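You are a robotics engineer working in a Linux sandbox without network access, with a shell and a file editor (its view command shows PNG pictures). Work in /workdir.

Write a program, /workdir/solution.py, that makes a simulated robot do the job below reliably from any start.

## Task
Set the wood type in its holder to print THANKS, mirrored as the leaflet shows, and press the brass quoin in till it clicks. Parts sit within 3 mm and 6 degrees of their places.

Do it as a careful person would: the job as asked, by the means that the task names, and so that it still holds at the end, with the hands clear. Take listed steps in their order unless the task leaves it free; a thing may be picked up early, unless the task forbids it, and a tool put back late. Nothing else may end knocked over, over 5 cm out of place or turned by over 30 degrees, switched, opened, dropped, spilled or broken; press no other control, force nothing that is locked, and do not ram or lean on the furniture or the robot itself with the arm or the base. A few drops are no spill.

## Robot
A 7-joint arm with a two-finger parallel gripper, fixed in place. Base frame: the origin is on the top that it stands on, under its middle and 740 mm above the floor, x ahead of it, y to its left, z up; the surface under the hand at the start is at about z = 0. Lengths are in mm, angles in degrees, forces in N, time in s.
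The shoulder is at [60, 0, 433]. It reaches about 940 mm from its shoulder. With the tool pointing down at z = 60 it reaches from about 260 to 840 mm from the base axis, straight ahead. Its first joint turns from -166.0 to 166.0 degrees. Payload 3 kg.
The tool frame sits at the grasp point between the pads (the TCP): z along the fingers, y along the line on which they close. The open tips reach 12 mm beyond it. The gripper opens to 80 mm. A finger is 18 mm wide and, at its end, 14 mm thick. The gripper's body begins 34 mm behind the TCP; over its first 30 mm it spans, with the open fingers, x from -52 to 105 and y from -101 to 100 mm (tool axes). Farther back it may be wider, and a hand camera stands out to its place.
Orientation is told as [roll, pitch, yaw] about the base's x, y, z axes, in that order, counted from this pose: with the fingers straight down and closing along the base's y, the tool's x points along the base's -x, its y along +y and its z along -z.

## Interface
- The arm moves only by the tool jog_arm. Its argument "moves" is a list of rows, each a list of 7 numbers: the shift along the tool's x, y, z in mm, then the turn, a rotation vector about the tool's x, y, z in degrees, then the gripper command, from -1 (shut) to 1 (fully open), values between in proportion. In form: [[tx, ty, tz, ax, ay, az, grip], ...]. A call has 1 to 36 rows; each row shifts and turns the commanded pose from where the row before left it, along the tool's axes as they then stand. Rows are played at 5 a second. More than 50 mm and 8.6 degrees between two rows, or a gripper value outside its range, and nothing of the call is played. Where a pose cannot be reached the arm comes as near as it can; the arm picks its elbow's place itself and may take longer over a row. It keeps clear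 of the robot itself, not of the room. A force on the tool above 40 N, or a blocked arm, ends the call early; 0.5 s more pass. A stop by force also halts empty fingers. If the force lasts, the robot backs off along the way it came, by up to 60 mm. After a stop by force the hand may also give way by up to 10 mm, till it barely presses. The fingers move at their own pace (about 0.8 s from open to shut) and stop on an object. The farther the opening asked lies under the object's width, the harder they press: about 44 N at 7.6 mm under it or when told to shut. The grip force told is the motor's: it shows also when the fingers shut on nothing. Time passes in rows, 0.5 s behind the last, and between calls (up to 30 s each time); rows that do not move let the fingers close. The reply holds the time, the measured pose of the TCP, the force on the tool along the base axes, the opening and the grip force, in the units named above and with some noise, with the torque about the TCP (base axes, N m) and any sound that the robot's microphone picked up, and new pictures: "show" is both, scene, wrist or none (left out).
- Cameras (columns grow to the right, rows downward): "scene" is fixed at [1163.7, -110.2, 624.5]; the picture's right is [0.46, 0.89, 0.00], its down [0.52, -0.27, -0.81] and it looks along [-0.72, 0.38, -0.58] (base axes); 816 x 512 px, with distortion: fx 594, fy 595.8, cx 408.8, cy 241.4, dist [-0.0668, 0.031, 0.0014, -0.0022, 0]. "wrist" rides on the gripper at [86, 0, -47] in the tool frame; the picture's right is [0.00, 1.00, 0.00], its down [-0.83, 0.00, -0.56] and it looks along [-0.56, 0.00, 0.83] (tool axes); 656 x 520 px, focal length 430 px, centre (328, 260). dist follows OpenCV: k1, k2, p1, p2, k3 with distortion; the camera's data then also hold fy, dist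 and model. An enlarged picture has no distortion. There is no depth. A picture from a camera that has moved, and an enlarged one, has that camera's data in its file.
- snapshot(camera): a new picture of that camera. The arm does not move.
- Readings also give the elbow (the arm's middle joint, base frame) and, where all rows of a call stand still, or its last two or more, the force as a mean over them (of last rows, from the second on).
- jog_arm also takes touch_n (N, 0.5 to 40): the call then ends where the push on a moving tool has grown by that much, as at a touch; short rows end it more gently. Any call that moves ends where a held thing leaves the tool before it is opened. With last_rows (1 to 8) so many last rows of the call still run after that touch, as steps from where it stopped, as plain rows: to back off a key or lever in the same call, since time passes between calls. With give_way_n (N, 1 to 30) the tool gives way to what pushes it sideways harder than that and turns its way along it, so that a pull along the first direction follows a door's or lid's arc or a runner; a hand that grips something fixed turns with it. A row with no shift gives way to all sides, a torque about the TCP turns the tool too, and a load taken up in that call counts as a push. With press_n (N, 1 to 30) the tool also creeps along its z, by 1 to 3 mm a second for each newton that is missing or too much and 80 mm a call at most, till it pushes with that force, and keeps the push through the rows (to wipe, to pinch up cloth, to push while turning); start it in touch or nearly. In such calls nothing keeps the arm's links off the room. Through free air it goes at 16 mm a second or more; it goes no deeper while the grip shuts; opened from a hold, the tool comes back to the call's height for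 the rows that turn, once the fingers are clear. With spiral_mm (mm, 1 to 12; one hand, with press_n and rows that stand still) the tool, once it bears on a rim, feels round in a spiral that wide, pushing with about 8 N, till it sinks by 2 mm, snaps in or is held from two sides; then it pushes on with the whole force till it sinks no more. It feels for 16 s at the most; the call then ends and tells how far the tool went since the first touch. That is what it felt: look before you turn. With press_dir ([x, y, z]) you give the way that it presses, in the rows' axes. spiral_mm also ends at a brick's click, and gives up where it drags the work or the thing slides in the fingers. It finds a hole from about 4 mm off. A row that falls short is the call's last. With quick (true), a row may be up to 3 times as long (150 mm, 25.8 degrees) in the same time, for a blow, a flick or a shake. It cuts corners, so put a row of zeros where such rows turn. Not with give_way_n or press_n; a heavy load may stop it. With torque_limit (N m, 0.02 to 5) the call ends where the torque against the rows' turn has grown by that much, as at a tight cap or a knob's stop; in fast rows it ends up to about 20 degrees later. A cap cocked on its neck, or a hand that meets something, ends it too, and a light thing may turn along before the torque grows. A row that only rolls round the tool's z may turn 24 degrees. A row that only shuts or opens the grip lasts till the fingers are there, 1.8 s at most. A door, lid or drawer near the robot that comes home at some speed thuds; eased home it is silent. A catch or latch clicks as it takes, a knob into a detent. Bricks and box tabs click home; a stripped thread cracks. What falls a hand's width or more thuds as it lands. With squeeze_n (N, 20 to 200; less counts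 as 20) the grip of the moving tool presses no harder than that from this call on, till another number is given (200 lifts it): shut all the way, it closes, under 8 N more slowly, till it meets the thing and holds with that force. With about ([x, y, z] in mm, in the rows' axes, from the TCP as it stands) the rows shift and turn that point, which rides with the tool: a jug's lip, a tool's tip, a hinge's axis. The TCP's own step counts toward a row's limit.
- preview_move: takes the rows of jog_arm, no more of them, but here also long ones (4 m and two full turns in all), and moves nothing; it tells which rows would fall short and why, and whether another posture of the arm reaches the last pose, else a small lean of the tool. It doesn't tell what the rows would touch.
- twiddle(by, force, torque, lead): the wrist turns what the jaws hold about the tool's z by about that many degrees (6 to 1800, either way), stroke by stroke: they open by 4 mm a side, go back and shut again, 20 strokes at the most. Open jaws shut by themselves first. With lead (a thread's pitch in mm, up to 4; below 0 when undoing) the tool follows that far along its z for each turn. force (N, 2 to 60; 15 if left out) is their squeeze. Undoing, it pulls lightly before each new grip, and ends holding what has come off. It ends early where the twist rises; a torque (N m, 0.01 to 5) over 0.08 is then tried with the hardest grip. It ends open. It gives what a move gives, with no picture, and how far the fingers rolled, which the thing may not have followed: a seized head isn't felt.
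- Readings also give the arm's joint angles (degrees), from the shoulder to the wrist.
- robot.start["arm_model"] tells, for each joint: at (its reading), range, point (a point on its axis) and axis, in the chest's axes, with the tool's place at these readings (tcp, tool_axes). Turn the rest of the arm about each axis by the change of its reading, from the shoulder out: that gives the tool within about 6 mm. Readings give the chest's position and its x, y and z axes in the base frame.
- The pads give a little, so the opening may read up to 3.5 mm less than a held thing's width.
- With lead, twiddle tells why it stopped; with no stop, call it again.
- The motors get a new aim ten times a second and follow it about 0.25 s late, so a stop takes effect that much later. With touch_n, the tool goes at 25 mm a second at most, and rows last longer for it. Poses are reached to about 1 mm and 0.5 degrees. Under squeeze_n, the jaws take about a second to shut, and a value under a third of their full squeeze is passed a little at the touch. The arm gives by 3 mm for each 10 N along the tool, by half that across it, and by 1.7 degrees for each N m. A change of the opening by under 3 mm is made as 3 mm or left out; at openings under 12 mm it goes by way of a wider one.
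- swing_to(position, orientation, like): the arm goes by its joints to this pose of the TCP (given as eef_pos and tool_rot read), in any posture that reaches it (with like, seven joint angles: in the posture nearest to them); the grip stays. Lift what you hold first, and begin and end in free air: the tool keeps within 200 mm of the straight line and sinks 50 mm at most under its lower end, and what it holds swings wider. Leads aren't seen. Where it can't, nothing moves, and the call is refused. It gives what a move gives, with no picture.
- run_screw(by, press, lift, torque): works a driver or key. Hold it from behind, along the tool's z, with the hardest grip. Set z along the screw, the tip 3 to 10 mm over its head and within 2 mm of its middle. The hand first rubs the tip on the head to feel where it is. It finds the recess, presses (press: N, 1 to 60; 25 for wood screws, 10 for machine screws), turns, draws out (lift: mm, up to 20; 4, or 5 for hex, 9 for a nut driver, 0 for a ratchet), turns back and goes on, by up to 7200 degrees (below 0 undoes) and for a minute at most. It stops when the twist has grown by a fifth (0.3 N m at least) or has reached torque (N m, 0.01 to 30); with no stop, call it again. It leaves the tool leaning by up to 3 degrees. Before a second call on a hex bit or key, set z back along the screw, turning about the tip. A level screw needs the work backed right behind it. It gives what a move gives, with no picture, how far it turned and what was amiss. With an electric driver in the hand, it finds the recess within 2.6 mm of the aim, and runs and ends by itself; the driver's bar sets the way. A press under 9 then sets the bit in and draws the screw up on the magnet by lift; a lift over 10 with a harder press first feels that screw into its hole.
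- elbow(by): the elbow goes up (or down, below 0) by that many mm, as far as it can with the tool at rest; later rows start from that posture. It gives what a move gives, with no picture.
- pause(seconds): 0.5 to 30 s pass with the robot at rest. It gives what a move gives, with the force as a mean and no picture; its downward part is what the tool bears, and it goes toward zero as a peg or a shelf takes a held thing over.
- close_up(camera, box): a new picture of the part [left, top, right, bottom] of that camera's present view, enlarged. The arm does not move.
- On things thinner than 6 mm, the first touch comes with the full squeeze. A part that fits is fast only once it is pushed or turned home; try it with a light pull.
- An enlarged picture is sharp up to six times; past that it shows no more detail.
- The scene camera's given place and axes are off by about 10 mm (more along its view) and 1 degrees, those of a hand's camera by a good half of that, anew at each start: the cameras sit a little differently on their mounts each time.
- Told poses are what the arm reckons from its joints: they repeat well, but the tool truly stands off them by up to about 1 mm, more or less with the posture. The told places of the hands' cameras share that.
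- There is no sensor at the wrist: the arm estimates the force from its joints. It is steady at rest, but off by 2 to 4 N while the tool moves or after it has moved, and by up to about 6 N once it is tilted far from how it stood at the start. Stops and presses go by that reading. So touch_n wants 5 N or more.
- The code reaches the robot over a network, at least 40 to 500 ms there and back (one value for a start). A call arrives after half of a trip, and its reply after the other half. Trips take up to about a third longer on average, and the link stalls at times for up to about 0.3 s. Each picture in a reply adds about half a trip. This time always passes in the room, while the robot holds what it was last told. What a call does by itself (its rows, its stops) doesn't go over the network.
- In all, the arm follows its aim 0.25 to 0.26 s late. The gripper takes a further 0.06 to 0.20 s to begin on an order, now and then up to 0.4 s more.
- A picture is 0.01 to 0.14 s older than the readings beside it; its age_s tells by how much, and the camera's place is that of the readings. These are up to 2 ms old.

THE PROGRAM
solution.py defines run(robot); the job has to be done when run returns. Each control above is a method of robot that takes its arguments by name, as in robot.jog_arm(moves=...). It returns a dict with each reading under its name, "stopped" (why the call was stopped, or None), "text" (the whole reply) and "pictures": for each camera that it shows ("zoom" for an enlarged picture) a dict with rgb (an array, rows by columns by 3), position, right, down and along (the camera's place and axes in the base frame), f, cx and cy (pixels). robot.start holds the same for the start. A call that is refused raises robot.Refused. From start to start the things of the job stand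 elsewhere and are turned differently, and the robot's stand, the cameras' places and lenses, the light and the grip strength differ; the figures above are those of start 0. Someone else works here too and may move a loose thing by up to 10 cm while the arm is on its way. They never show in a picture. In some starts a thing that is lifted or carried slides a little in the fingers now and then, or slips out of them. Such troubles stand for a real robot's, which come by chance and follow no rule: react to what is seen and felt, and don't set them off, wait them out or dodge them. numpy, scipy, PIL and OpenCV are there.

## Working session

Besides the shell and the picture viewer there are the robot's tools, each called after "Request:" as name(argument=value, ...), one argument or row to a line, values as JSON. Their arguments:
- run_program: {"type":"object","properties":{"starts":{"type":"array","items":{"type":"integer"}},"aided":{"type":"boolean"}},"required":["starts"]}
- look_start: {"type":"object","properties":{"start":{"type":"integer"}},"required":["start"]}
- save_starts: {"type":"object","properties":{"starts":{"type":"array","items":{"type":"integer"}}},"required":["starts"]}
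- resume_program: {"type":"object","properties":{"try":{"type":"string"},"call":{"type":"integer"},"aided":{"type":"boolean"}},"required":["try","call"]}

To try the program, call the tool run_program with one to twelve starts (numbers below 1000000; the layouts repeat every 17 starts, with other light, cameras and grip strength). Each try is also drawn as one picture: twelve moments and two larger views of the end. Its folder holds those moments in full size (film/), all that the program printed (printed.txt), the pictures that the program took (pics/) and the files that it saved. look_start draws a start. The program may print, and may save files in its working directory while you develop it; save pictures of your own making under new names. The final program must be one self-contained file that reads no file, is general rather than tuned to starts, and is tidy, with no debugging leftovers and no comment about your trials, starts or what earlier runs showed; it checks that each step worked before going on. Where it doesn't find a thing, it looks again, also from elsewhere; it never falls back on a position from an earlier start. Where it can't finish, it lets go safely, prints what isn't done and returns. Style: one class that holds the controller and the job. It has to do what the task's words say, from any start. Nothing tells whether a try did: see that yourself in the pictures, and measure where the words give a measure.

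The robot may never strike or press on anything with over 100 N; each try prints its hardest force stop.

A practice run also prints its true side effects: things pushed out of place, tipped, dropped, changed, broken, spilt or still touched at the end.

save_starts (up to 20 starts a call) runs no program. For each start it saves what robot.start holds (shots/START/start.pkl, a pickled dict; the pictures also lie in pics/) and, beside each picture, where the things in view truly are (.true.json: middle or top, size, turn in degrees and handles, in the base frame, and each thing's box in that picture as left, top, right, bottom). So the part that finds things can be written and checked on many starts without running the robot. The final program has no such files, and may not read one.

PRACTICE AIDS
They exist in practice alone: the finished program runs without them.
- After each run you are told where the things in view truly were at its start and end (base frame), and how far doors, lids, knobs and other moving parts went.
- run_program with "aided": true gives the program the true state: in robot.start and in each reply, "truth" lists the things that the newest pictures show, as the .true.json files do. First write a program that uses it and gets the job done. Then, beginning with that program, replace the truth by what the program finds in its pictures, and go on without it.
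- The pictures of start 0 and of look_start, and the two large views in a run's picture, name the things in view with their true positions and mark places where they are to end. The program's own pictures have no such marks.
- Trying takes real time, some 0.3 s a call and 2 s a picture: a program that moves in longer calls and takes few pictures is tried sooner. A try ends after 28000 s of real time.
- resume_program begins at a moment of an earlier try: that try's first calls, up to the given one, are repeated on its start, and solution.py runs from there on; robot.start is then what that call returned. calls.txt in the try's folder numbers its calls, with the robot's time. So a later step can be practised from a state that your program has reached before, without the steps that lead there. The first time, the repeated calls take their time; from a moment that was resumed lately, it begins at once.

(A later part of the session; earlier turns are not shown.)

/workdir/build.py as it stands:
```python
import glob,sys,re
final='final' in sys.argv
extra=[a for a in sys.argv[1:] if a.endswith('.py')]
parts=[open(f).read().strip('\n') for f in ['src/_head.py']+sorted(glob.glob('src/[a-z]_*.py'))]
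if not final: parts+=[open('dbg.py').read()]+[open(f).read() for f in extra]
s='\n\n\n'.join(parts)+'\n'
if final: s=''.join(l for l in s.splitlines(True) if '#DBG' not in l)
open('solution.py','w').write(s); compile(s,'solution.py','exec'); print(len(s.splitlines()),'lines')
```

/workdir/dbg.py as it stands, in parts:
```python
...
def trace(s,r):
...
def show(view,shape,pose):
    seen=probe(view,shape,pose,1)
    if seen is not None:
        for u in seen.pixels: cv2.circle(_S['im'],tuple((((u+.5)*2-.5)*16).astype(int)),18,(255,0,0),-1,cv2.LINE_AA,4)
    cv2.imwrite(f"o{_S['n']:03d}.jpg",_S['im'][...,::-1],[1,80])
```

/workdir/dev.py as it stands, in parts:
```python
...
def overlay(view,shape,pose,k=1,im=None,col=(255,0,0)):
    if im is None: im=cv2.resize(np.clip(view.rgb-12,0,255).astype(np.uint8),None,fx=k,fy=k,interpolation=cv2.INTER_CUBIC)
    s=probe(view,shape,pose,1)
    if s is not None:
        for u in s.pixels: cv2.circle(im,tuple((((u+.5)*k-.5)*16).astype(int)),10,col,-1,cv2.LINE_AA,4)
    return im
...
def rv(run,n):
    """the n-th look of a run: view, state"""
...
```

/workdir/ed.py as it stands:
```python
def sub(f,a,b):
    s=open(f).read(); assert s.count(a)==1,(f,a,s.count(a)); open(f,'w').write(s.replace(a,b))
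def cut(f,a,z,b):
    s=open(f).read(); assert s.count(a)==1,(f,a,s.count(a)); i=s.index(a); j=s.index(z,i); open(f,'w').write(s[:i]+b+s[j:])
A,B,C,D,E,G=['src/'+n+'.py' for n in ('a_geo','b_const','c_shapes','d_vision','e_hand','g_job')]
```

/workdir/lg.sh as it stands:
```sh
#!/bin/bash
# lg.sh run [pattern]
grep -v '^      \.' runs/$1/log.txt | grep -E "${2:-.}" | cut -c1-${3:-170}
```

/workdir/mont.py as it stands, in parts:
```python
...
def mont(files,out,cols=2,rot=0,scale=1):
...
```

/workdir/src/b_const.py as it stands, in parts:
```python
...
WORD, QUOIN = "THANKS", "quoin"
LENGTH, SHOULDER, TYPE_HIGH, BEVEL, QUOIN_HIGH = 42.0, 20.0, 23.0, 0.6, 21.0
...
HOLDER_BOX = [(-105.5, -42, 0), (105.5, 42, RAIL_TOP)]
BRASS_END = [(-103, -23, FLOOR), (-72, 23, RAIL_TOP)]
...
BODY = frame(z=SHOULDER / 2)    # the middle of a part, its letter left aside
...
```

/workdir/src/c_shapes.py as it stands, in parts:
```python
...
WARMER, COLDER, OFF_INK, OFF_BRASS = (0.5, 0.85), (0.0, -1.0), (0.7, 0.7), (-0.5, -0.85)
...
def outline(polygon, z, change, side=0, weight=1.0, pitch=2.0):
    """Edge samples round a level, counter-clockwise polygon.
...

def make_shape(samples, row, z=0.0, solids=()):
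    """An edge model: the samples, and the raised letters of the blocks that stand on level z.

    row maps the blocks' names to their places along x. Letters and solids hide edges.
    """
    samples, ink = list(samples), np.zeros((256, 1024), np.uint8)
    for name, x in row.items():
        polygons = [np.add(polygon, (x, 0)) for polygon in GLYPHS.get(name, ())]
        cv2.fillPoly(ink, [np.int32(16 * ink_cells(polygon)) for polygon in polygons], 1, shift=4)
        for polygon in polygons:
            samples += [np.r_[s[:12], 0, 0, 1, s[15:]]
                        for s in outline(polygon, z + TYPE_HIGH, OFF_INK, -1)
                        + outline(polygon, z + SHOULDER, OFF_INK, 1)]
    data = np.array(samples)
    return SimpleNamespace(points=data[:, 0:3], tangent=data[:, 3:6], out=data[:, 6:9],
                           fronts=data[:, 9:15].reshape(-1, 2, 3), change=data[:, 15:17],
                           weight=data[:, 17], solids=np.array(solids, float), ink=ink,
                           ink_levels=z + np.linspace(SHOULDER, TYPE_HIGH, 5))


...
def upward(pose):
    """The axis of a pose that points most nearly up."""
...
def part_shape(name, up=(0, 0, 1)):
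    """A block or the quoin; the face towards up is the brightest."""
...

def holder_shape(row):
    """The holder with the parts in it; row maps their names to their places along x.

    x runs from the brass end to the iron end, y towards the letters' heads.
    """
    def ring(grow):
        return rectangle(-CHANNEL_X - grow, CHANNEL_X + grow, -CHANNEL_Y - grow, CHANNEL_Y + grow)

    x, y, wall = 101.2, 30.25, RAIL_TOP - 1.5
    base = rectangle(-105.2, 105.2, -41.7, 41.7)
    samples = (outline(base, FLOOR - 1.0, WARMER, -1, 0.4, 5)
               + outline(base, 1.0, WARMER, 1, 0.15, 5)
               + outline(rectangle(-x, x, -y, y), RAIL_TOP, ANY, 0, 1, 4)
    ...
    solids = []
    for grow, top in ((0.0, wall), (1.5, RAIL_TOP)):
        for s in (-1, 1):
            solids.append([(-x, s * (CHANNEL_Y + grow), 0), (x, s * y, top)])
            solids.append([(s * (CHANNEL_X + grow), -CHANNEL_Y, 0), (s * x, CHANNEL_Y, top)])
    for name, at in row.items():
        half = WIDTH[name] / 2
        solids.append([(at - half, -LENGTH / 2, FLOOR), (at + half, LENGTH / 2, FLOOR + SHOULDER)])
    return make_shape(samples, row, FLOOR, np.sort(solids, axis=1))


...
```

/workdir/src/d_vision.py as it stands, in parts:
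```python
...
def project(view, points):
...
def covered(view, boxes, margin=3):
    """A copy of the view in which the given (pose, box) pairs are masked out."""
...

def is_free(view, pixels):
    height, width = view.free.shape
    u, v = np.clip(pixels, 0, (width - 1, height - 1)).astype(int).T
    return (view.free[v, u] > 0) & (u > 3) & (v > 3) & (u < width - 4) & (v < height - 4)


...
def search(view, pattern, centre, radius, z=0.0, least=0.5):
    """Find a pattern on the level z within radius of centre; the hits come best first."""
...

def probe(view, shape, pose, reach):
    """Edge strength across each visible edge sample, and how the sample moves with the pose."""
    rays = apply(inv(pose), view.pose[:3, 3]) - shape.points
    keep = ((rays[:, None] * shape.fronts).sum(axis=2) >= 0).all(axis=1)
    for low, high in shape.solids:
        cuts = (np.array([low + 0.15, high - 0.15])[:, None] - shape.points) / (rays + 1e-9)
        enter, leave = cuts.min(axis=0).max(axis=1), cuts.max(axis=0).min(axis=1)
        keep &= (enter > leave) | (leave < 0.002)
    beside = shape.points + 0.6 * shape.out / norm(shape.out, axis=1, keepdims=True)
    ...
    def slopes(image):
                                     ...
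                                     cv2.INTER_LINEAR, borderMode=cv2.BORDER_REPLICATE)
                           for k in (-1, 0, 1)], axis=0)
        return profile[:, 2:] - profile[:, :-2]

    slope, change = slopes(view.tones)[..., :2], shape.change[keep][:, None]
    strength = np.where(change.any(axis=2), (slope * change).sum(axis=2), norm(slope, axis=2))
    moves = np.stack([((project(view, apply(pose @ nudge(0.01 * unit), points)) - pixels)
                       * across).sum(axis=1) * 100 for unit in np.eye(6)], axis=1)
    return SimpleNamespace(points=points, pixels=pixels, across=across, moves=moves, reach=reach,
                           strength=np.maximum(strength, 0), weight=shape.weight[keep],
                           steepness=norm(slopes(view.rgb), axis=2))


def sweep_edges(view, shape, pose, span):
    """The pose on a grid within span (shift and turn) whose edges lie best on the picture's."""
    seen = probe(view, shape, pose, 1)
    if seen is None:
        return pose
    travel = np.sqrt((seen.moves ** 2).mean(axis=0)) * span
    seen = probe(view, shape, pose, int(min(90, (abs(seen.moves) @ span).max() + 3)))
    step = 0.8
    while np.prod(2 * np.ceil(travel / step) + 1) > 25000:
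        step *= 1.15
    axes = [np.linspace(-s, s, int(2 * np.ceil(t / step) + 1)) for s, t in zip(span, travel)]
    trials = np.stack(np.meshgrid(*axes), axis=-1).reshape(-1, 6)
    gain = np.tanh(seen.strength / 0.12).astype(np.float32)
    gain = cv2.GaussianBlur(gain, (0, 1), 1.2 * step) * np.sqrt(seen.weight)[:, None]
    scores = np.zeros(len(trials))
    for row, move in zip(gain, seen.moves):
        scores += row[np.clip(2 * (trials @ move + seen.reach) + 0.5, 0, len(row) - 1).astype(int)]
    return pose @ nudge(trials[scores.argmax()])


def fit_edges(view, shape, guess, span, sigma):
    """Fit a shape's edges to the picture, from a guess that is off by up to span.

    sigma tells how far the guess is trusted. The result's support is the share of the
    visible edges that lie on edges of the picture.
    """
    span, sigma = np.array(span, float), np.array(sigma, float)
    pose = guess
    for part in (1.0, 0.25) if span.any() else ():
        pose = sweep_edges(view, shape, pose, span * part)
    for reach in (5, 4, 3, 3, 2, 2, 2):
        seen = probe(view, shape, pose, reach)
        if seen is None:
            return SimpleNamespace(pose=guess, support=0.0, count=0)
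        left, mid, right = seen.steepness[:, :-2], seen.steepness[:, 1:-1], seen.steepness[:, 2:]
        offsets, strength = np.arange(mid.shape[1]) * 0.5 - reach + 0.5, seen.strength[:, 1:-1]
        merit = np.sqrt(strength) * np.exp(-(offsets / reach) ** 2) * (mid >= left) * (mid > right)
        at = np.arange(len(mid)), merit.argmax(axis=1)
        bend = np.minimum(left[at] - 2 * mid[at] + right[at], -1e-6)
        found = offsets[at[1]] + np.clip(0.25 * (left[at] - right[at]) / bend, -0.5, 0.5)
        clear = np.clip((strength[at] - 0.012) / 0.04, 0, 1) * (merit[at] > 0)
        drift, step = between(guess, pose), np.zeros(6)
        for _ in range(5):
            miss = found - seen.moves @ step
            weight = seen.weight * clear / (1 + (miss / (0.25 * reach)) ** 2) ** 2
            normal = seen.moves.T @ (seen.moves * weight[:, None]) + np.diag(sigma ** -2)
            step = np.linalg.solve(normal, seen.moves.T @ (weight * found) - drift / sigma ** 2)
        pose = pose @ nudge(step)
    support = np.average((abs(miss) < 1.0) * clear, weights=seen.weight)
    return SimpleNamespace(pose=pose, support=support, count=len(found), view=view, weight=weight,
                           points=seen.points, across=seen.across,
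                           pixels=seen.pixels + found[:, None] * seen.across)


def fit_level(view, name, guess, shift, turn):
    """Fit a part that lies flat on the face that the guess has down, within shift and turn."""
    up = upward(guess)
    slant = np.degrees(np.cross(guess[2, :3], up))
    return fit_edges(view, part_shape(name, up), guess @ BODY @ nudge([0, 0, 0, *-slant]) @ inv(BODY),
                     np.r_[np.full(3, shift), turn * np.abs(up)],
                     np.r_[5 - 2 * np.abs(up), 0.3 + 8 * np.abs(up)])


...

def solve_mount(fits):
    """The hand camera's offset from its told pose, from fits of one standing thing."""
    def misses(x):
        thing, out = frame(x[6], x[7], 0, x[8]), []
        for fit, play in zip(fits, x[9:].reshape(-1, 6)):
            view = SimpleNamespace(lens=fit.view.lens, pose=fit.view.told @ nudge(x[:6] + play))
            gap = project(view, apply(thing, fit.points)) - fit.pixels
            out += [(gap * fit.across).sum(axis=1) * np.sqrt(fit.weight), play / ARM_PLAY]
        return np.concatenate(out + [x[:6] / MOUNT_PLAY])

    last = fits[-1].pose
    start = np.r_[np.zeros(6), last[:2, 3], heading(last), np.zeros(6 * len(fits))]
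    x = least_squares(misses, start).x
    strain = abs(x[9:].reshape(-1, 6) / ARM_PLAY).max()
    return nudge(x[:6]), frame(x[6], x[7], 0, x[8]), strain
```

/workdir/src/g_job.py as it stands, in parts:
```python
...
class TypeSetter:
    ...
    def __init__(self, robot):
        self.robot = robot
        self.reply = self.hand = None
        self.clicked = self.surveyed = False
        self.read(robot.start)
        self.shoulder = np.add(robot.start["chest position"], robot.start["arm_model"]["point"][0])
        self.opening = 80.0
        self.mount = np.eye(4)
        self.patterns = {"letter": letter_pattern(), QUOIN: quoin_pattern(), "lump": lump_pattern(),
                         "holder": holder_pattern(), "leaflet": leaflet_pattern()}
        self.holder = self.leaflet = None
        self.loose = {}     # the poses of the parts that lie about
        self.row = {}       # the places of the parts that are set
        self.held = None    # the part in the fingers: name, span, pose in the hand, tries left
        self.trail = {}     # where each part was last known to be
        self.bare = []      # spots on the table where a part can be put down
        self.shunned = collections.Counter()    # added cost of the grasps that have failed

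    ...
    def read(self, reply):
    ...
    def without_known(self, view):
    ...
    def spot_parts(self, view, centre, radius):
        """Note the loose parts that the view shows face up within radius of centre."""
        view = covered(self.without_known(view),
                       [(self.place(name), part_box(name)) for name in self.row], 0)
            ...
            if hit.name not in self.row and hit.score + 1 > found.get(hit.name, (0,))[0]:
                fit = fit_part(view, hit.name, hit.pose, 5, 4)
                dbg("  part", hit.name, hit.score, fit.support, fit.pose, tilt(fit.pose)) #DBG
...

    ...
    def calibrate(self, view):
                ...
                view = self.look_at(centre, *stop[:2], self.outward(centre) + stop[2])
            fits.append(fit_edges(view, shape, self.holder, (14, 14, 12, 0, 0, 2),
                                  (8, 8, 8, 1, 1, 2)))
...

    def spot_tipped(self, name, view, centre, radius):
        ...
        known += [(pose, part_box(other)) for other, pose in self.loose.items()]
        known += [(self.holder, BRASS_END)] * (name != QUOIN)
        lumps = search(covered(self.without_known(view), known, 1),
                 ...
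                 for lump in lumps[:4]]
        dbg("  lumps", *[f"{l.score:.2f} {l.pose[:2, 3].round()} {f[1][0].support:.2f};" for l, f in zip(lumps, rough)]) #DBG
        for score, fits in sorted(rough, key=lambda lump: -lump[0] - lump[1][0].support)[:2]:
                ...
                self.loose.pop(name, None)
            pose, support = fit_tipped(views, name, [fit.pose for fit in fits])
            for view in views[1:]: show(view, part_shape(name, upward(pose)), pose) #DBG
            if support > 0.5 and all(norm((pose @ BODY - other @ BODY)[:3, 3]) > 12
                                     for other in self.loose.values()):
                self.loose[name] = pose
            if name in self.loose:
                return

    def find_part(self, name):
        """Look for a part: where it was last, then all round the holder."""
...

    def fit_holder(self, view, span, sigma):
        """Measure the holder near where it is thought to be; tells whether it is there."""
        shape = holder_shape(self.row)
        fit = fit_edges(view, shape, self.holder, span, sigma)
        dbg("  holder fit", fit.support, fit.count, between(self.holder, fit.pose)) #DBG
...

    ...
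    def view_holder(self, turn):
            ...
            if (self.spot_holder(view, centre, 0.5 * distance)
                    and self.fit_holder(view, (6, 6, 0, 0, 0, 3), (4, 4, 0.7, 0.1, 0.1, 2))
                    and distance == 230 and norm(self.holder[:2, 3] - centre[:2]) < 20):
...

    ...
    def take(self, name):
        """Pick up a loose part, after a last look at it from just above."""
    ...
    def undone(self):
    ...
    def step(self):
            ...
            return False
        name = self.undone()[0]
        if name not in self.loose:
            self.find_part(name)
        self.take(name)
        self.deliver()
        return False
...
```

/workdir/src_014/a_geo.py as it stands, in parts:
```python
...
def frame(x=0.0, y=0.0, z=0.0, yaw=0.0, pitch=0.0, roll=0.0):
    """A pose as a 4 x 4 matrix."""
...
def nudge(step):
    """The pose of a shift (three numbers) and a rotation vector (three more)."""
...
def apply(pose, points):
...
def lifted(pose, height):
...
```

```bash
cd /workdir; cp -r src src_019; python3 - <<'E'
from ed import *
sub(D,"""    return SimpleNamespace(points=points, pixels=pixels, across=across, moves=moves, reach=reach,
                           strength=np.maximum(strength, 0), weight=shape.weight[keep],
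                           steepness=norm(slopes(view.rgb), axis=2))
""","""    return dict(points=points, pixels=pixels, across=across, moves=moves, weight=shape.weight[keep],
                strength=np.maximum(strength, 0), steepness=norm(slopes(view.rgb), axis=2))


def probe(views, shape, pose, reach):
    \"\"\"The edge samples of several views together, or None where too few are visible.\"\"\"
    parts = list(filter(None, (probe_view(view, shape, pose, reach) for view in views)))
    return SimpleNamespace(**{key: np.concatenate([part[key] for part in parts])
                              for key in parts[0]}) if parts else None
""")
sub(D,"def probe(view, shape, pose, reach):","def probe_view(view, shape, pose, reach):")
cut(D,"def sweep_edges(","    step = 0.8\n",'''def sweep_edges(views, shape, pose, span):
    """The pose on a grid within span (shift and turn) whose edges lie best on the pictures'."""
    seen = probe(views, shape, pose, 1)
    if seen is None:
        return pose
    travel = np.sqrt((seen.moves ** 2).mean(axis=0)) * span
    reach = int(min(90, (abs(seen.moves) @ span).max() + 3))
    seen = probe(views, shape, pose, reach)
''')
sub(D,"trials @ move + seen.reach)","trials @ move + reach)")
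sub(D,'''def fit_edges(view, shape, guess, span, sigma):
    """Fit a shape's edges to the picture, from''','''def fit_edges(views, shape, guess, span, sigma):
    """Fit a shape's edges to the pictures, from''')
sub(D,"lie on edges of the picture.","lie on edges of the pictures.")
sub(D,"pose = sweep_edges(view, ","pose = sweep_edges(views, ")
sub(D,"        seen = probe(view, shape, pose, reach)\n        if seen is None:\n            return SimpleNamespace","        seen = probe(views, shape, pose, reach)\n        if seen is None:\n            return SimpleNamespace")
sub(D,"count=len(found), view=view, weight=weight,","count=len(found), views=views, weight=weight,")
cut(D,"def fit_level(","def solve_mount(",'''def fit_level(views, name, guess, shift, turn):
    """Fit a part that lies flat on the face that the guess has down, within shift and turn."""
    up = upward(guess)
    slant = np.degrees(np.cross(guess[2, :3], up))
    level = guess @ BODY @ nudge([0, 0, 0, *-slant]) @ inv(BODY)
    return fit_edges(views, part_shape(name, up), level, np.r_[[shift] * 3, turn * np.abs(up)],
                     np.r_[5 - 2 * np.abs(up), 0.3 + 8 * np.abs(up)])


def fit_part(views, name, guess, shift, turn):
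    """The same for a part that may also lean on something."""
    best = fit_level(views, name, guess, shift, turn)
    if best.support < 0.7:
        up, top = upward(guess), frame(*(guess @ BODY)[:3, 3] + (0, 0, 10))
        pivots = [top @ frame(yaw=side) for side in range(0, 360, 45)]
        leanings = [lifted(pivot @ frame(pitch=lean) @ inv(pivot) @ best.pose, lean / 5)
                    for pivot in pivots for lean in (12, 26) if best.support > 0.1]
        fits = [fit_edges(views, part_shape(name, up), pose,
                          np.r_[[shift] * 3, turn * np.abs(up)], (5, 5, 5, 8, 8, 8))
                for pose in [guess, *leanings]]
        leaning = max(fits, key=lambda fit: fit.support)
        if leaning.support > max(best.support + 0.1, 0.5):
            return leaning
    return best


def fit_lump(view, name, middle):
    """The best fits of a part that lies round a point on any of its faces."""
    fits = [fit_level([view], name, frame(*middle, yaw) @ turn @ inv(BODY), 8, 10)
            for turn in (frame(roll=180), frame(pitch=90), frame(roll=90))
            for yaw in range(0, 180, 20)]
    best = []
    for fit in sorted(fits, key=lambda fit: -fit.support):
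        if all(abs(fit.pose[:3, :3].T @ other.pose[:3, :3]).trace() < 2.97 for other in best):
            best.append(fit)
    return best[:4]


def fit_tipped(views, name, guesses):
    """Settle by views from two sides which guess is right, and where the part's face is."""
    fits = []
    for guess in guesses:
        body = fit_part(views, name, guess, 10, 8).pose @ BODY
        for turn in (frame(), frame(yaw=180), frame(pitch=180), frame(roll=180)):
            pose = body @ turn @ inv(BODY)
            fits.append(fit_edges(views, part_shape(name, upward(pose)), pose,
                                  (3, 3, 3, 0, 0, 0), (3, 3, 3, 1, 1, 1)))
    for o in sorted(fits, key=lambda fit: -fit.count * (fit.support - 0.4))[:5]: dbg("    option", o.count * (o.support - 0.4), o.support, o.pose @ BODY, np.array(upward(o.pose)), np.degrees(np.arccos(abs(o.pose[2, :3]).max()))) #DBG
    return max(fits, key=lambda fit: fit.count * (fit.support - 0.4))


''')
sub(D,"view = SimpleNamespace(lens=fit.view.lens, pose=fit.view.told @ nudge(x[:6] + play))","view = SimpleNamespace(lens=fit.views[0].lens,\n                                   pose=fit.views[0].told @ nudge(x[:6] + play))")
s=open(G).read()
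s=s.replace("fit_part(view,","fit_part([view],").replace("fit_edges(view,","fit_edges([view],")
open(G,'w').write(s)
sub(G,"""            pose, support = fit_tipped(views, name, [fit.pose for fit in fits])
            for view in views[1:]: show(view, part_shape(name, upward(pose)), pose) #DBG
            if support > 0.5 and all(norm((pose @ BODY - other @ BODY)[:3, 3]) > 12
                                     for other in self.loose.values()):
                self.loose[name] = pose
""","""            fit = fit_tipped(views, name, [fit.pose for fit in fits])
            for view in views[1:]: show(view, part_shape(name, upward(fit.pose)), fit.pose) #DBG
            if fit.support > 0.5 and all(norm((fit.pose @ BODY - other @ BODY)[:3, 3]) > 12
                                         for other in self.loose.values()):
                self.loose[name] = fit.pose
""")
sub('dbg.py','seen=probe(view,','seen=probe([view],'); sub('dev.py','s=probe(view,','s=probe([view],')
E
cat > t_tip.py <<'E'
from dev import *
import time
from multiprocessing import Pool
cases=[('019_start103','H',15,(639,-432),'side'),('019_start103','K',32,(576,-250),'side'),('019_start103',QUOIN,46,(683,-420),'side'),('019_start103',QUOIN,51,(541,-336),'up'),('019_start103',QUOIN,57,(610,-188),'up'),('019_start103',QUOIN,62,(600,-248),'end'),('019_start103',QUOIN,67,(579,-310),'up'),('019_start106','H',21,(611,310),'side'),('019_start106',QUOIN,50,(754,280),'up'),('019_start109','H',15,(587,-338),'down'),('019_start109','H',20,(576,-299),'end'),('018_start3','K',2,(680,341),'down')]
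def one(c):
    global dbg
    out=[]
    def dbg(*a): out.append(' '.join(str(np.round(v[:3,3],1) if getattr(v,'shape',0)==(4,4) else np.round(v,2) if not isinstance(v,str) else v) for v in a))
    run,name,n,xy,lab=c; t=time.process_time()
    fits=fit_lump(rv(run,n)[0],name,np.r_[xy,17.])
    views=[rv(run,n+k)[0] for k in(1,2)]
    f=fit_tipped(views,name,[f.pose for f in fits])
    ups=[o for o in out if o.split('[')[2]!=out[0].split('[')[2]]
    return f'{c} {time.process_time()-t:.1f}s\n'+'\n'.join(out[:1]+ups[:2])
import dev
with Pool(4) as p:
    def _(): pass
for c in cases:
    out=[]
    dev.dbg=lambda *a: out.append(a)
    run,name,n,xy,lab=c; t=time.process_time()
    fits=fit_lump(rv(run,n)[0],name,np.r_[xy,17.])
    f=fit_tipped([rv(run,n+k)[0] for k in(1,2)],name,[f.pose for f in fits])
    print(c,f'{time.process_time()-t:.1f}s',' | '.join(f'{o[1]:.0f} {o[2]:.2f} z{o[3][2,3]:.1f} {o[4].astype(int)}' for o in out))
E
python3 t_tip.py
```

```text
('019_start103', 'H', 15, (639, -432), 'side') 6.9s 140 0.90 z18.7 [-1  0  0] | 140 0.90 z18.7 [1 0 0] | 81 0.70 z19.0 [1 0 0] | 80 0.70 z19.0 [-1  0  0] | 22 0.49 z22.8 [ 0  0 -1]
('019_start103', 'K', 32, (576, -250), 'side') 7.1s 117 0.80 z13.1 [1 0 0] | 105 0.72 z13.1 [-1  0  0] | 59 0.65 z13.1 [1 0 0] | 57 0.64 z13.1 [-1  0  0] | 53 0.57 z7.6 [0 1 0]
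('019_start103', 'quoin', 46, (683, -420), 'side') 4.8s 119 0.97 z13.3 [1 0 0] | 119 0.97 z13.3 [1 0 0] | 119 0.97 z13.3 [-1  0  0] | 119 0.97 z13.3 [-1  0  0] | 73 0.74 z13.5 [1 0 0]
('019_start103', 'quoin', 51, (541, -336), 'up') 5.8s 123 0.99 z9.8 [0 0 1] | 123 0.99 z9.8 [0 0 1] | 54 0.65 z11.5 [1 0 0] | 53 0.64 z11.5 [-1  0  0] | 48 0.62 z14.8 [ 0  0 -1]
('019_start103', 'quoin', 57, (610, -188), 'up') 5.3s 126 0.98 z9.5 [0 0 1] | 126 0.98 z9.5 [0 0 1] | 125 0.98 z9.5 [0 0 1] | 125 0.98 z9.5 [0 0 1] | 57 0.66 z14.6 [ 0  0 -1]
('019_start103', 'quoin', 62, (600, -248), 'end') 3.8s 109 0.96 z20.4 [0 1 0] | 109 0.96 z20.4 [ 0 -1  0] | 109 0.96 z20.4 [ 0 -1  0] | 108 0.96 z20.4 [0 1 0] | 67 0.75 z20.6 [0 1 0]
('019_start103', 'quoin', 67, (579, -310), 'up') 7.0s 128 0.95 z9.7 [0 0 1] | 128 0.95 z9.7 [0 0 1] | 11 0.45 z14.3 [ 0  0 -1] | 9 0.44 z14.3 [ 0  0 -1] | -10 0.35 z13.8 [-1  0  0]
('019_start106', 'H', 21, (611, 310), 'side') 6.4s 82 0.68 z14.4 [1 0 0] | 82 0.68 z14.4 [-1  0  0] | 37 0.56 z13.9 [ 0  0 -1] | 37 0.56 z13.9 [ 0  0 -1] | 23 0.49 z14.2 [-1  0  0]
('019_start106', 'quoin', 50, (754, 280), 'up') 6.2s 123 0.99 z16.5 [0 0 1] | 123 0.99 z16.5 [0 0 1] | 50 0.70 z18.3 [-1  0  0] | 48 0.62 z21.2 [ 0  0 -1] | 48 0.62 z21.2 [ 0  0 -1]
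('019_start109', 'H', 15, (587, -338), 'down') 8.3s 78 0.69 z13.0 [ 0  0 -1] | 76 0.69 z13.0 [ 0  0 -1] | -6 0.39 z13.0 [0 0 1] | -8 0.38 z13.0 [0 0 1] | -18 0.34 z3.5 [1 0 0]
('019_start109', 'H', 20, (576, -299), 'end') 8.2s 86 0.69 z20.5 [0 1 0] | 79 0.66 z20.5 [ 0 -1  0] | 18 0.46 z20.6 [0 1 0] | 17 0.46 z20.6 [ 0 -1  0] | -45 0.24 z22.9 [1 0 0]
('018_start3', 'K', 2, (680, 341), 'down') 6.8s 116 0.85 z18.9 [ 0  0 -1] | 115 0.85 z18.9 [ 0  0 -1] | 42 0.50 z18.9 [0 0 1] | 41 0.50 z18.9 [0 0 1] | 13 0.45 z16.3 [1 0 0]
```

```bash
cd /workdir; cat > tt.py <<'E'
from dev import *
ims=[]
for run,n in (('019_start109',39),('019_start109',40),('019_start103',57),('019_start106',21)):
    v,st=rv(run,n); u=project(v,apply(st.holder,(-70,0,20))).astype(int)
    sl=np.s_[max(u[1]-100,0):max(u[1]-100,0)+200,max(u[0]-130,0):max(u[0]-130,0)+260]
    im=np.clip(v.rgb-12,0,255).astype(np.uint8)[sl]
    y=v.tones[...,2]-np.median(v.tones[...,2]); w=v.tones[...,1]-np.median(v.tones[...,1])
    g=lambda a:np.dstack([np.clip(128+a[sl]*250,0,255).astype(np.uint8)]*3)
    ims+=[im,g(y),g(w/2)]
mont(ims,'/tmp/a.png',3,0,1.6)
E
python3 tt.py
```

```text
(no output)
```

View /tmp/a.png

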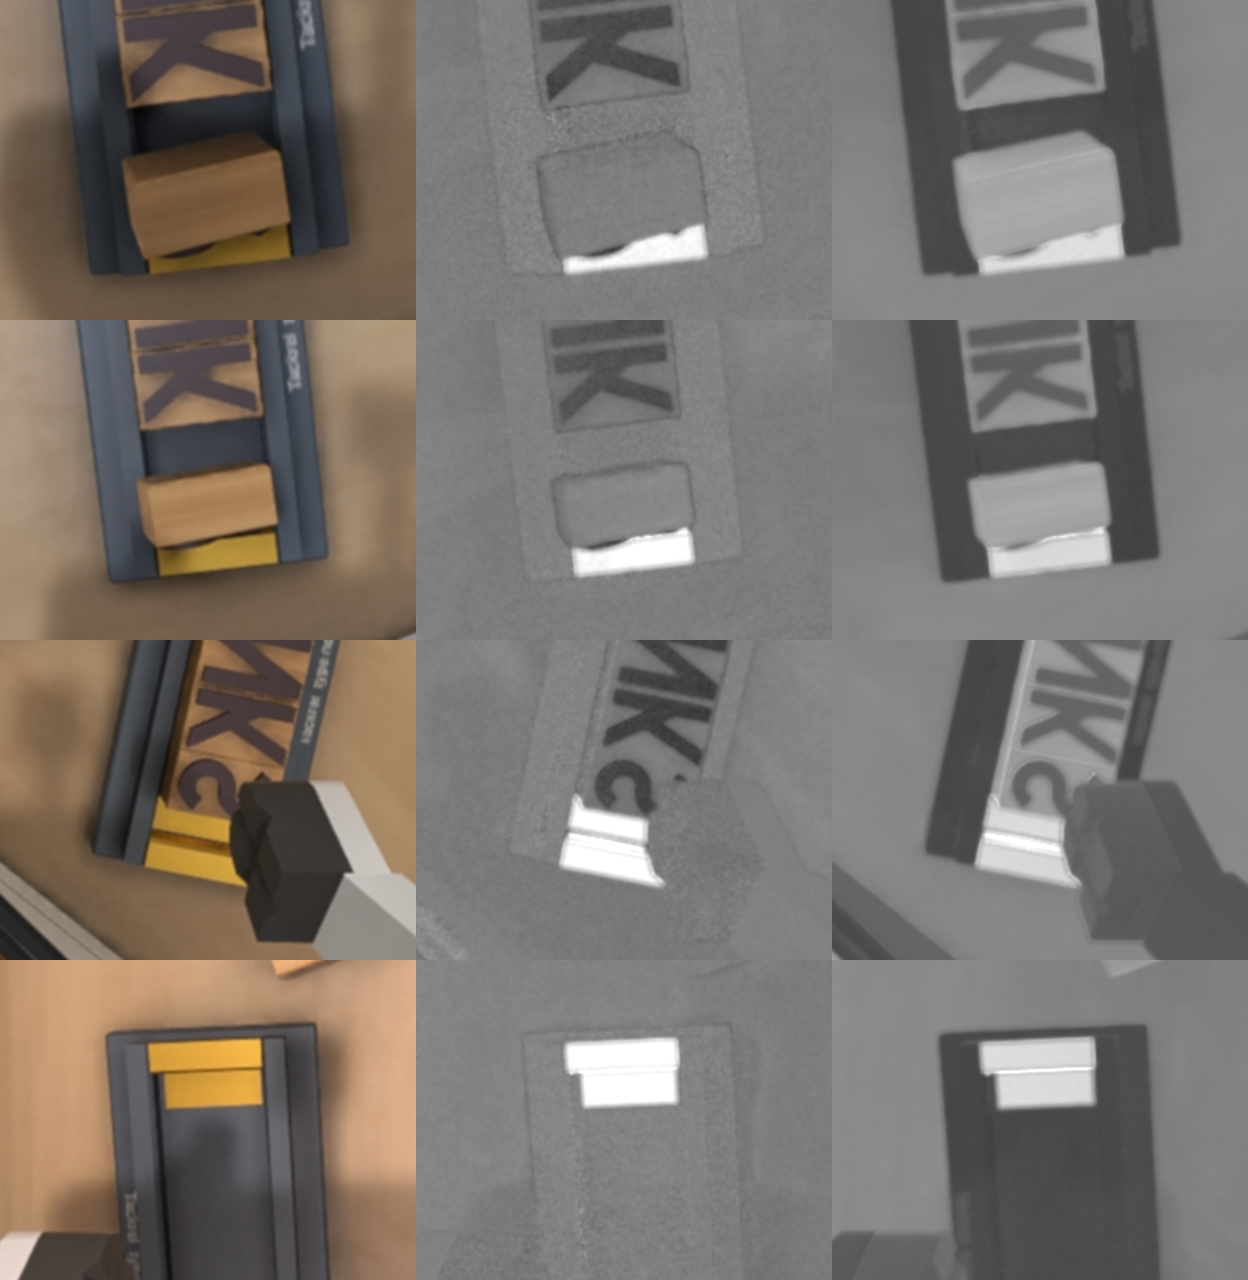

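```bash
cd /workdir; python3 - <<'E'
from ed import *
sub(C,"def make_shape(samples, row, z=0.0, solids=()):","def make_shape(samples, row, z=0.0, solids=(), weight=1.0):")
sub(C,"""for s in outline(polygon, z + TYPE_HIGH, OFF_INK, -1)
                        + outline(polygon, z + SHOULDER, OFF_INK, 1)]""","""for s in outline(polygon, z + TYPE_HIGH, OFF_INK, -1, weight)
                        + outline(polygon, z + SHOULDER, OFF_INK, 1, weight)]""")
sub(C,"def holder_shape(row):","def holder_shape(row, weight=0.0):")
sub(C,"""    x runs from the brass end to the iron end, y towards the letters' heads.
""","""    x runs from the brass end to the iron end, y towards the letters' heads. weight tells how
    much the letters' edges count.
""")
sub(C,"np.sort(solids, axis=1))","np.sort(solids, axis=1), weight)")
sub(D,'''def is_free(''','''def without_brass(view):
    yellowness = cv2.GaussianBlur(view.tones[..., 2], (0, 0), 1.0)
    brass = cv2.dilate(np.uint8(yellowness > np.median(yellowness) + 0.25), np.ones((3, 3)))
    return SimpleNamespace(**{**vars(view), "free": view.free * (1 - brass)})


def is_free(''')
cut(D,"def fit_lump(","    best = []\n",'''def fit_lump(view, name, point, heights):
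    """The best fits of a part that lies on any of its faces, in line with a point."""
    ray = point - view.pose[:3, 3]
    middles = [point + ray * (height - point[2]) / ray[2] for height in heights]
    fits = [fit_level([view], name, frame(*middle, yaw) @ turn @ inv(BODY), 8, 10)
            for turn in (frame(roll=180), frame(pitch=90), frame(roll=90))
            for yaw in range(0, 180, 20) for middle in middles]
''')
cut(G,"        known += [(self.holder, BRASS_END)] * (name != QUOIN)","        dbg(\"  lumps\"",'''        rest = covered(self.without_known(view if name == QUOIN else without_brass(view)), known, 1)
        lumps = search(rest, self.patterns[QUOIN if name == QUOIN else "lump"], centre, radius,
                       3.0, 0.4)
        rough = []
        for lump in lumps[:4]:
            point = apply(lump.pose, (0, 0, 14))
            on_holder = (abs(apply(inv(self.holder), point)) < np.add(HOLDER_BOX[1], 10)).all()
            heights = (17, 31, 45) if on_holder else (17,)
            rough.append((lump.score, fit_lump(view, name, point, heights)))
''')
sub(G,'''    def fit_holder(self, view, span, sigma):
        """Measure the holder near where it is thought to be; tells whether it is there."""
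        shape = holder_shape(self.row)
''','''    def fit_holder(self, view, span, sigma, letters=1.0):
        """Measure the holder near where it is thought to be; tells whether it is there."""
        shape = holder_shape(self.row, letters)
''')
sub(G,"(4, 4, 0.7, 0.1, 0.1, 2))","(4, 4, 0.7, 0.1, 0.1, 2), 0.0)")
sub(G,"""        name = self.undone()[0]
        if name not in self.loose:
            self.find_part(name)
        self.take(name)
""","""        # A part that has fallen comes first, as it may lie on others.
        self.current = self.current if self.current in self.undone() else self.undone()[0]
        if self.current not in self.loose:
            self.find_part(self.current)
        self.take(self.current)
""")
sub(G,"        self.trail = {} ","        self.current = None     # the part that is being seen to\n        self.trail = {} ")
E
grep -n "" runs/019_start109/calls.txt | awk 'NR<3'; grep -E " 41[0-9]\.[0-9]" runs/019_start109/calls.txt | cut -c1-150; ./lg.sh 019_start109 'p3[89] |p40 ' | cut -c1-130
```

```text
1:1 1.7 s jog_arm
2:2 1.8 s snapshot
271 410.4 s jog_arm
272 411.4 s jog_arm
273 413.2 s jog_arm
274 413.3 s preview_move
275 414.9 s jog_arm
276 416.0 s pause
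277 416.1 s snapshot
278 417.5 s preview_move
279 418.7 s jog_arm
280 419.8 s pause
281 419.9 s snapshot
401s p38   hover fit 0.94 168 [0.7 -0.0 -0.0 -0.2 0.2 0.2] <737.2 -437.3 6.1 y-47.5> 0.30
404s p38   at pick [0.1 0.2 0.1 -0.0 0.1 0.4]
411s p38 STRESS drop S holder [648.9 -140.3 89.4 23.1 14.2 -5.6]
413s p38 SETBACK the S is not in the fingers any more
416s p39   holder 0.64 <602.2 -157.4 0.0 y-150.0>
416s p39   holder fit 0.79 847 [5.8 -0.1 -0.8 -0.0 0.1 0.4]
416s p39   row T 0.96 [-0.3 0.2 0.6 -0.4 0.1 -0.0]
416s p39   row H 0.95 [-0.2 -0.1 0.5 0.3 0.3 0.1]
416s p39   row A 0.99 [-0.1 0.1 1.8 -0.1 0.2 0.1]
416s p39   row N 0.98 [-0.1 0.2 -0.6 0.2 0.9 0.3]
416s p39   row K 1.00 [0.3 0.1 0.5 -0.2 0.5 0.2]
420s p40   part E 0.56 0.19 <666.5 -107.3 5.4 y121.4> 0.00
420s p40   lumps 0.49 [ 674. -292.] 0.17; 0.47 [ 704. -262.] 0.18; 0.42 [ 553. -251.] 0.26;
```

```bash
cd /workdir; python3 mkres.py 019_start109 39 && python3 build.py res.py
```

```text
1425 lines
```

Request:
resume_program(
  try="019_start109",
  call=273,
)

```text
start 109: the program ran to its end; ended at 884 s after 374 calls; force stops 0; side effects: none; picture: runs/020_start109/film.png
truly, at the start (base frame, mm): iron type holder middle [597.0, -159.0, 11.0], turned -150.0 degrees; letter t block middle [338.0, -75.0, 18.0], turned -32.0 degrees; letter h block middle [668.0, -368.0, 18.0], turned -43.0 degrees; letter a block middle [391.0, -8.0, 18.0], turned -43.0 degrees; letter n block middle [333.0, 39.0, 18.0], turned -33.0 degrees; letter k block middle [734.0, -311.0, 18.0], turned -50.0 degrees; letter s block middle [736.0, -436.0, 18.0], turned -48.0 degrees; brass quoin middle [723.0, -381.0, 17.0], turned -45.0 degrees; wood type tray middle [337.0, -20.0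, 8.0], turned -37.0 degrees; letter e block middle [281.0, -28.0, 18.0], turned -40.0 degrees; wood type leaflet middle [742.0, 49.0, 133.0], turned -43.0 degrees
truly, at the end (base frame, mm): iron type holder middle [597.0, -160.0, 11.0], turned -150.0 degrees; letter t block middle [531.0, -198.0, 24.0], turned -150.0 degrees; letter h block middle [553.0, -185.0, 24.0], turned 30.0 degrees; letter a block middle [578.0, -171.0, 24.0], turned -150.0 degrees; letter n block middle [603.0, -156.0, 24.0], turned 30.0 degrees; letter k block middle [627.0, -143.0, 24.0], turned -150.0 degrees; letter s block middle [726.0, -201.0, 12.0], turned 30.0 degrees; brass quoin middle [724.0, -383.0, 17.0], turned -46.0 degrees; quoin tray middle [733.0, -375.0, 8.0], turned -46.0 degrees; letter y block middle [793.0, -371.0, 18.0], turned -43.0 degrees; wood type leaflet middle [742.0, 49.0, 133.0], turned -43.0 degrees; roller handle middle [920.0, -510.0, 25.0], turned -45.0 degrees; wood type tray middle [337.0, -20.0, 8.0], turned -37.0 degrees
Setback: the fingers met something beside the S.
Not done: the S is not set, the quoin is not set, the quoin has not clicked
```

```bash
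cd /workdir; ./lg.sh 020_start109 '.' 150 | grep -vE ' row | holder ' | awk '!/option/ || (++c%5==1)' | head -70
```

```text
420s p2   part E 0.56 0.12 <663.2 -101.3 6.8 y116.4> 0.01
420s p2   lumps 0.86 [ 664. -122.] 0.66; 0.50 [ 673. -293.] 0.17; 0.48 [ 704. -262.] 0.18; 0.42 [608. -77.] 0.29;
438s p4   part Y 0.55 0.10 <647.0 -96.1 6.2 y129.0> 0.00
438s p4     option 68.99 0.66 <663.7 -124.6 28.7 y125.0> [1.0 0.0 0.0] 13.23
438s p4 plan S 0 44.30 1 [5.1 -0.0 26.8 -180.0 30.0] pick [660.6 -126.5 43.3 32.2] put [660.6 -126.5 43.3 32.2]
456s p5   hover fit 0.73 116 [0.2 -0.8 -0.4 -0.3 0.2 -0.6] <654.4 -129.5 28.6 y125.7> 89.10
460s p5   at pick [0.5 -0.1 0.5 0.2 -0.0 -0.2]
463s p5 set down S [712.6 -209.1 27.0 30.0 -20.0 0.0] 0.00
482s p7   part S 0.84 0.76 <719.2 -206.9 1.9 y-153.0> 0.07
482s p7   part E 0.59 0.19 <681.5 -134.9 5.2 y-59.1> 0.01
482s p7   part E 0.58 0.14 <667.6 -111.6 5.7 y123.7> 0.01
482s p7   part quoin 0.91 1.00 <725.6 -383.3 5.3 y135.0> 0.10
482s p7 plan S 0 0.00 2 [0.0 0.0 22.5 180.0 0.0] pick [719.2 -206.8 24.4 27.0] put [649.5 -129.1 34.2 30.5]
488s p8   hover fit 0.87 174 [-0.8 -0.6 -2.0 0.0 -0.1 0.6] <719.6 -206.0 -0.1 y-152.4> 0.15
491s p8 SETBACK the fingers met something beside the S
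499s p10   part S 0.84 0.84 <718.7 -206.6 3.2 y-152.7> 0.09
499s p10   part E 0.58 0.10 <666.4 -112.4 5.1 y129.8> 0.00
499s p10   part E 0.57 0.18 <682.8 -133.8 5.9 y-59.5> 0.00
499s p10   part quoin 0.93 1.00 <725.5 -383.2 5.5 y134.9> 0.08
499s p10 plan S 0 0.00 1 [0.0 0.0 22.5 90.0 0.0] pick [718.7 -206.6 25.7 -62.7] put [718.7 -206.6 25.7 -62.7]
510s p11   hover fit 0.85 168 [-1.2 0.7 -3.2 -0.1 0.1 0.1] <720.1 -206.6 0.0 y-152.5> 0.09
513s p11   at pick [-0.6 -1.2 -0.4 0.2 0.2 0.1]
516s p11 set down S [725.6 -201.7 22.9 -60.0 1.0 0.0] 0.00
534s p13   part S 0.84 0.76 <726.6 -201.6 2.9 y30.5> 0.02
534s p13   part E 0.65 0.15 <669.3 -109.0 5.8 y127.8> 0.00
534s p13   part E 0.60 0.22 <684.5 -133.3 7.7 y-59.4> 0.02
534s p13 plan S 0 0.00 1 [0.0 0.0 22.5 90.0 0.0] pick [726.6 -201.6 25.4 120.5] put [726.6 -201.6 25.4 120.5]
547s p14   hover fit 0.84 168 [-0.9 -0.4 -2.3 -0.1 -0.1 0.2] <726.0 -202.5 0.5 y30.8> 0.12
550s p14   at pick [0.7 -0.4 0.6 0.1 -0.1 0.2]
553s p14 set down S [725.4 -201.3 22.9 120.0 1.0 0.0] 0.00
569s p16   part S 0.86 0.79 <725.6 -202.3 0.6 y30.4> 0.01
569s p16   part E 0.64 0.13 <668.1 -109.7 5.7 y130.5> 0.00
569s p16 plan S 0 0.00 1 [0.0 0.0 22.5 90.0 0.0] pick [725.6 -202.3 23.1 120.4] put [725.6 -202.3 23.1 120.4]
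576s p17   hover fit 0.79 168 [-0.5 0.1 0.2 -0.1 -0.0 0.2] <725.1 -202.5 0.8 y30.6> 0.14
579s p17   at pick [0.3 -0.4 0.2 0.0 0.0 0.0]
582s p17 set down S [725.4 -201.3 22.9 120.0 1.0 0.0] 0.00
598s p19   part S 0.85 0.69 <726.3 -202.5 2.0 y30.6> 0.01
598s p19   part E 0.65 0.17 <668.3 -110.3 5.6 y128.7> 0.01
598s p19 plan S 0 0.00 1 [0.0 0.0 22.5 90.0 0.0] pick [726.3 -202.5 24.5 120.6] put [726.3 -202.5 24.5 120.6]
605s p20   hover fit 0.82 168 [-0.1 0.8 -1.6 -0.2 -0.0 0.4] <725.7 -201.8 0.4 y31.0> 0.19
608s p20   at pick [-0.2 0.3 0.0 0.1 0.1 0.2]
611s p20 set down S [725.4 -201.3 22.9 120.0 1.0 0.0] 0.00
627s p22   part S 0.86 0.77 <726.4 -201.7 0.5 y30.6> 0.01
627s p22   part E 0.65 0.15 <668.2 -110.4 5.9 y130.1> 0.01
627s p22   part E 0.65 0.15 <668.2 -110.4 5.9 y130.1> 0.01
627s p22   part E 0.55 0.21 <682.9 -135.1 5.7 y-59.5> 0.00
627s p22 plan S 0 0.00 1 [0.0 0.0 22.5 90.0 0.0] pick [726.4 -201.7 23.0 120.6] put [726.4 -201.7 23.0 120.6]
634s p23   hover fit 0.78 168 [-0.0 0.1 0.1 -0.2 -0.0 0.4] <726.3 -201.7 0.7 y31.0> 0.16
637s p23   at pick [-0.7 0.0 -0.4 0.0 0.0 -0.1]
640s p23 set down S [725.4 -201.3 22.9 120.0 1.0 0.0] 0.00
657s p25   part S 0.86 0.74 <725.1 -201.4 1.0 y30.6> 0.01
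657s p25   part E 0.64 0.19 <669.3 -112.1 5.1 y121.3> 0.01
657s p25   part E 0.64 0.19 <669.3 -112.1 5.1 y121.3> 0.01
657s p25   part E 0.57 0.21 <682.8 -135.0 5.1 y-59.5> 0.00
657s p25 plan S 0 0.00 1 [0.0 0.0 22.5 90.0 0.0] pick [725.1 -201.4 23.5 120.6] put [725.1 -201.4 23.5 120.6]
665s p26   hover fit 0.77 168 [-0.1 0.2 -0.5 -0.1 -0.0 0.2] <724.9 -201.2 0.5 y30.8> 0.09
668s p26   at pick [0.2 -0.6 0.4 0.0 -0.1 0.1]
671s p26 set down S [725.4 -201.3 22.9 120.0 1.0 0.0] 0.00
688s p28   part S 0.85 0.80 <726.4 -202.1 1.1 y30.7> 0.01
688s p28   part E 0.64 0.16 <668.5 -110.2 6.0 y128.6> 0.00
688s p28   part E 0.64 0.16 <668.5 -110.2 6.0 y128.6> 0.00
688s p28 plan S 0 0.00 1 [0.0 0.0 22.5 90.0 0.0] pick [726.4 -202.1 23.6 120.7] put [726.4 -202.1 23.6 120.7]
694s p29   hover fit 0.80 168 [-0.5 0.1 -0.4 -0.2 -0.0 0.0] <725.9 -202.3 0.7 y30.7> 0.22
697s p29   at pick [-0.0 -0.5 0.4 -0.1 0.2 -0.1]
700s p29 set down S [725.4 -201.3 22.9 120.0 1.0 0.0] 0.00
716s p31   part S 0.86 0.69 <726.0 -202.5 2.0 y30.8> 0.05
716s p31   part E 0.64 0.19 <670.2 -112.9 6.7 y120.7> 0.00
716s p31   part E 0.64 0.19 <670.2 -112.9 6.7 y120.7> 0.00
716s p31   part E 0.58 0.22 <683.1 -135.0 5.9 y-59.5> 0.00
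716s p31 plan S 0 0.00 1 [0.0 0.0 22.5 90.0 0.0] pick [726.0 -202.4 24.5 120.8] put [726.0 -202.4 24.5 120.8]
```

View /workdir/runs/020_start109/film.png

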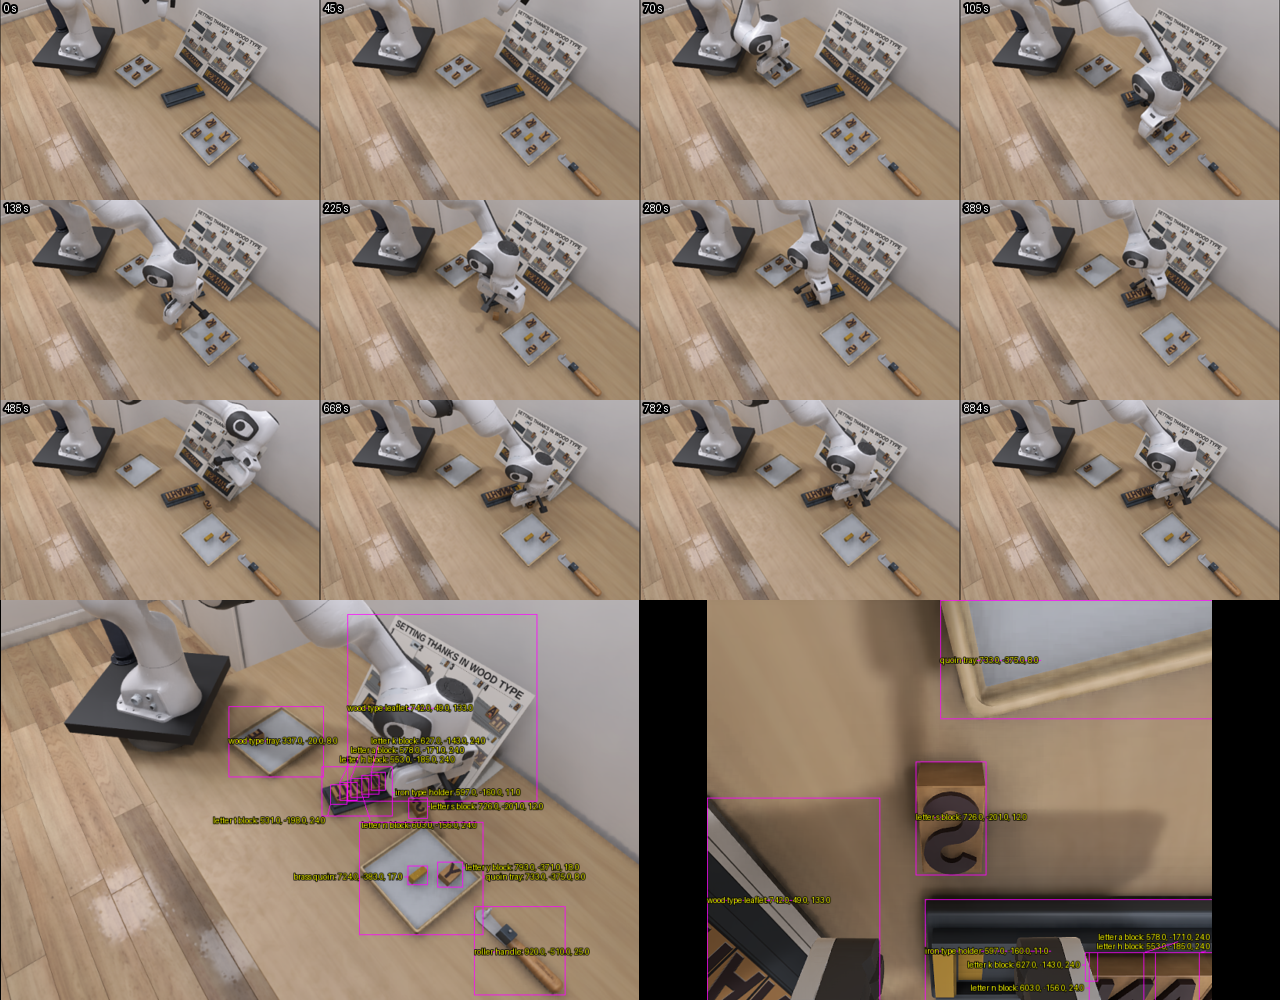

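```bash
cd /workdir; grep -n -B4 -A6 '491s p8' runs/020_start109/log.txt | cut -c1-190 | head -30; grep -B8 -A4 '456s p5 *hover' runs/020_start109/log.txt | cut -c1-160 | tail -6
```

```text
59-      . 487.9 [717.9, -206.7, 72.8] [0.2, 0.0, 27.1] F[0.9, 0.4, 1.2] w57.7 g0.1 q[-19, 56, 2, 88, -3, 36, -43]
60-488s p8   hover fit 0.87 174 [-0.8 -0.6 -2.0 0.0 -0.1 0.6] <719.6 -206.0 -0.1 y-152.4> 0.15
61-      . 489.3 [719.4, -205.9, 42.1] [0.1, 0.0, 27.6] F[0.9, 0.4, 1.6] w57.7 g0.1 q[-19, 60, 2, 84, -3, 35, -43]
62-      . 490.9 [720.4, -206.4, 28.5] [0.0, 0.0, 27.6] F[0.3, -0.8, 1.9] w57.7 g0.2 q[-19, 63, 2, 83, -3, 34, -43]
63:491s p8    ! stopped in row 5: touch  F [0.3, -0.8, 1.9] w 57.70
64:491s p8 SETBACK the fingers met something beside the S
65-      . 492.2 [720.0, -206.4, 85.0] [0.1, 0.0, 27.6] F[0.1, -0.3, 1.7] w57.7 g0.0 q[-19, 55, 2, 88, -3, 37, -43]
66-      . 494.1 [635.4, -138.8, 153.8] [-0.3, 34.0, 27.4] F[4.0, -1.1, -0.4] w79.6 g0.1 q[-2, 46, -8, 91, -15, 72, -28]
67-      . 495.2 [635.4, -139.2, 153.9] [-0.3, 34.0, 27.4] F[4.1, -1.0, -0.5] w79.6 g0.1 q[-2, 46, -8, 91, -15, 72, -28]
68-495s p9   holder 0.68 <597.2 -159.8 0.0 y-150.0>
69-495s p9   holder fit 0.82 848 [-0.2 -0.0 -0.4 0.0 0.0 0.5]
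70-495s p9   row T 0.96 [0.2 0.1 -0.1 -0.4 0.1 -0.1]
      . 456.4 [660.5, -125.7, 91.3] [0.1, 29.8, 32.0] F[3.1, -0.2, 0.9] w58.0 g0.1 q[-1, 54, -7, 86, -13, 64, -30]
456s p5   hover fit 0.73 116 [0.2 -0.8 -0.4 -0.3 0.2 -0.6] <654.4 -129.5 28.6 y125.7> 89.10
      . 458.5 [658.7, -126.8, 62.9] [-0.3, 30.1, 31.8] F[3.2, -0.6, 0.7] w58.0 g0.0 q[-1, 58, -8, 85, -14, 62, -29]
      . 460.1 [660.5, -125.8, 43.6] [0.1, 30.0, 31.7] F[3.5, -0.2, 0.9] w58.0 g0.1 q[-1, 61, -7, 82, -13, 62, -29]
460s p5   at pick [0.5 -0.1 0.5 0.2 -0.0 -0.2]
      . 461.8 [660.8, -125.6, 45.0] [0.0, 30.0, 31.6] F[2.8, 0.6, 3.0] w43.2 g25.1 q[-1, 61, -7, 82, -13, 62, -29]
```

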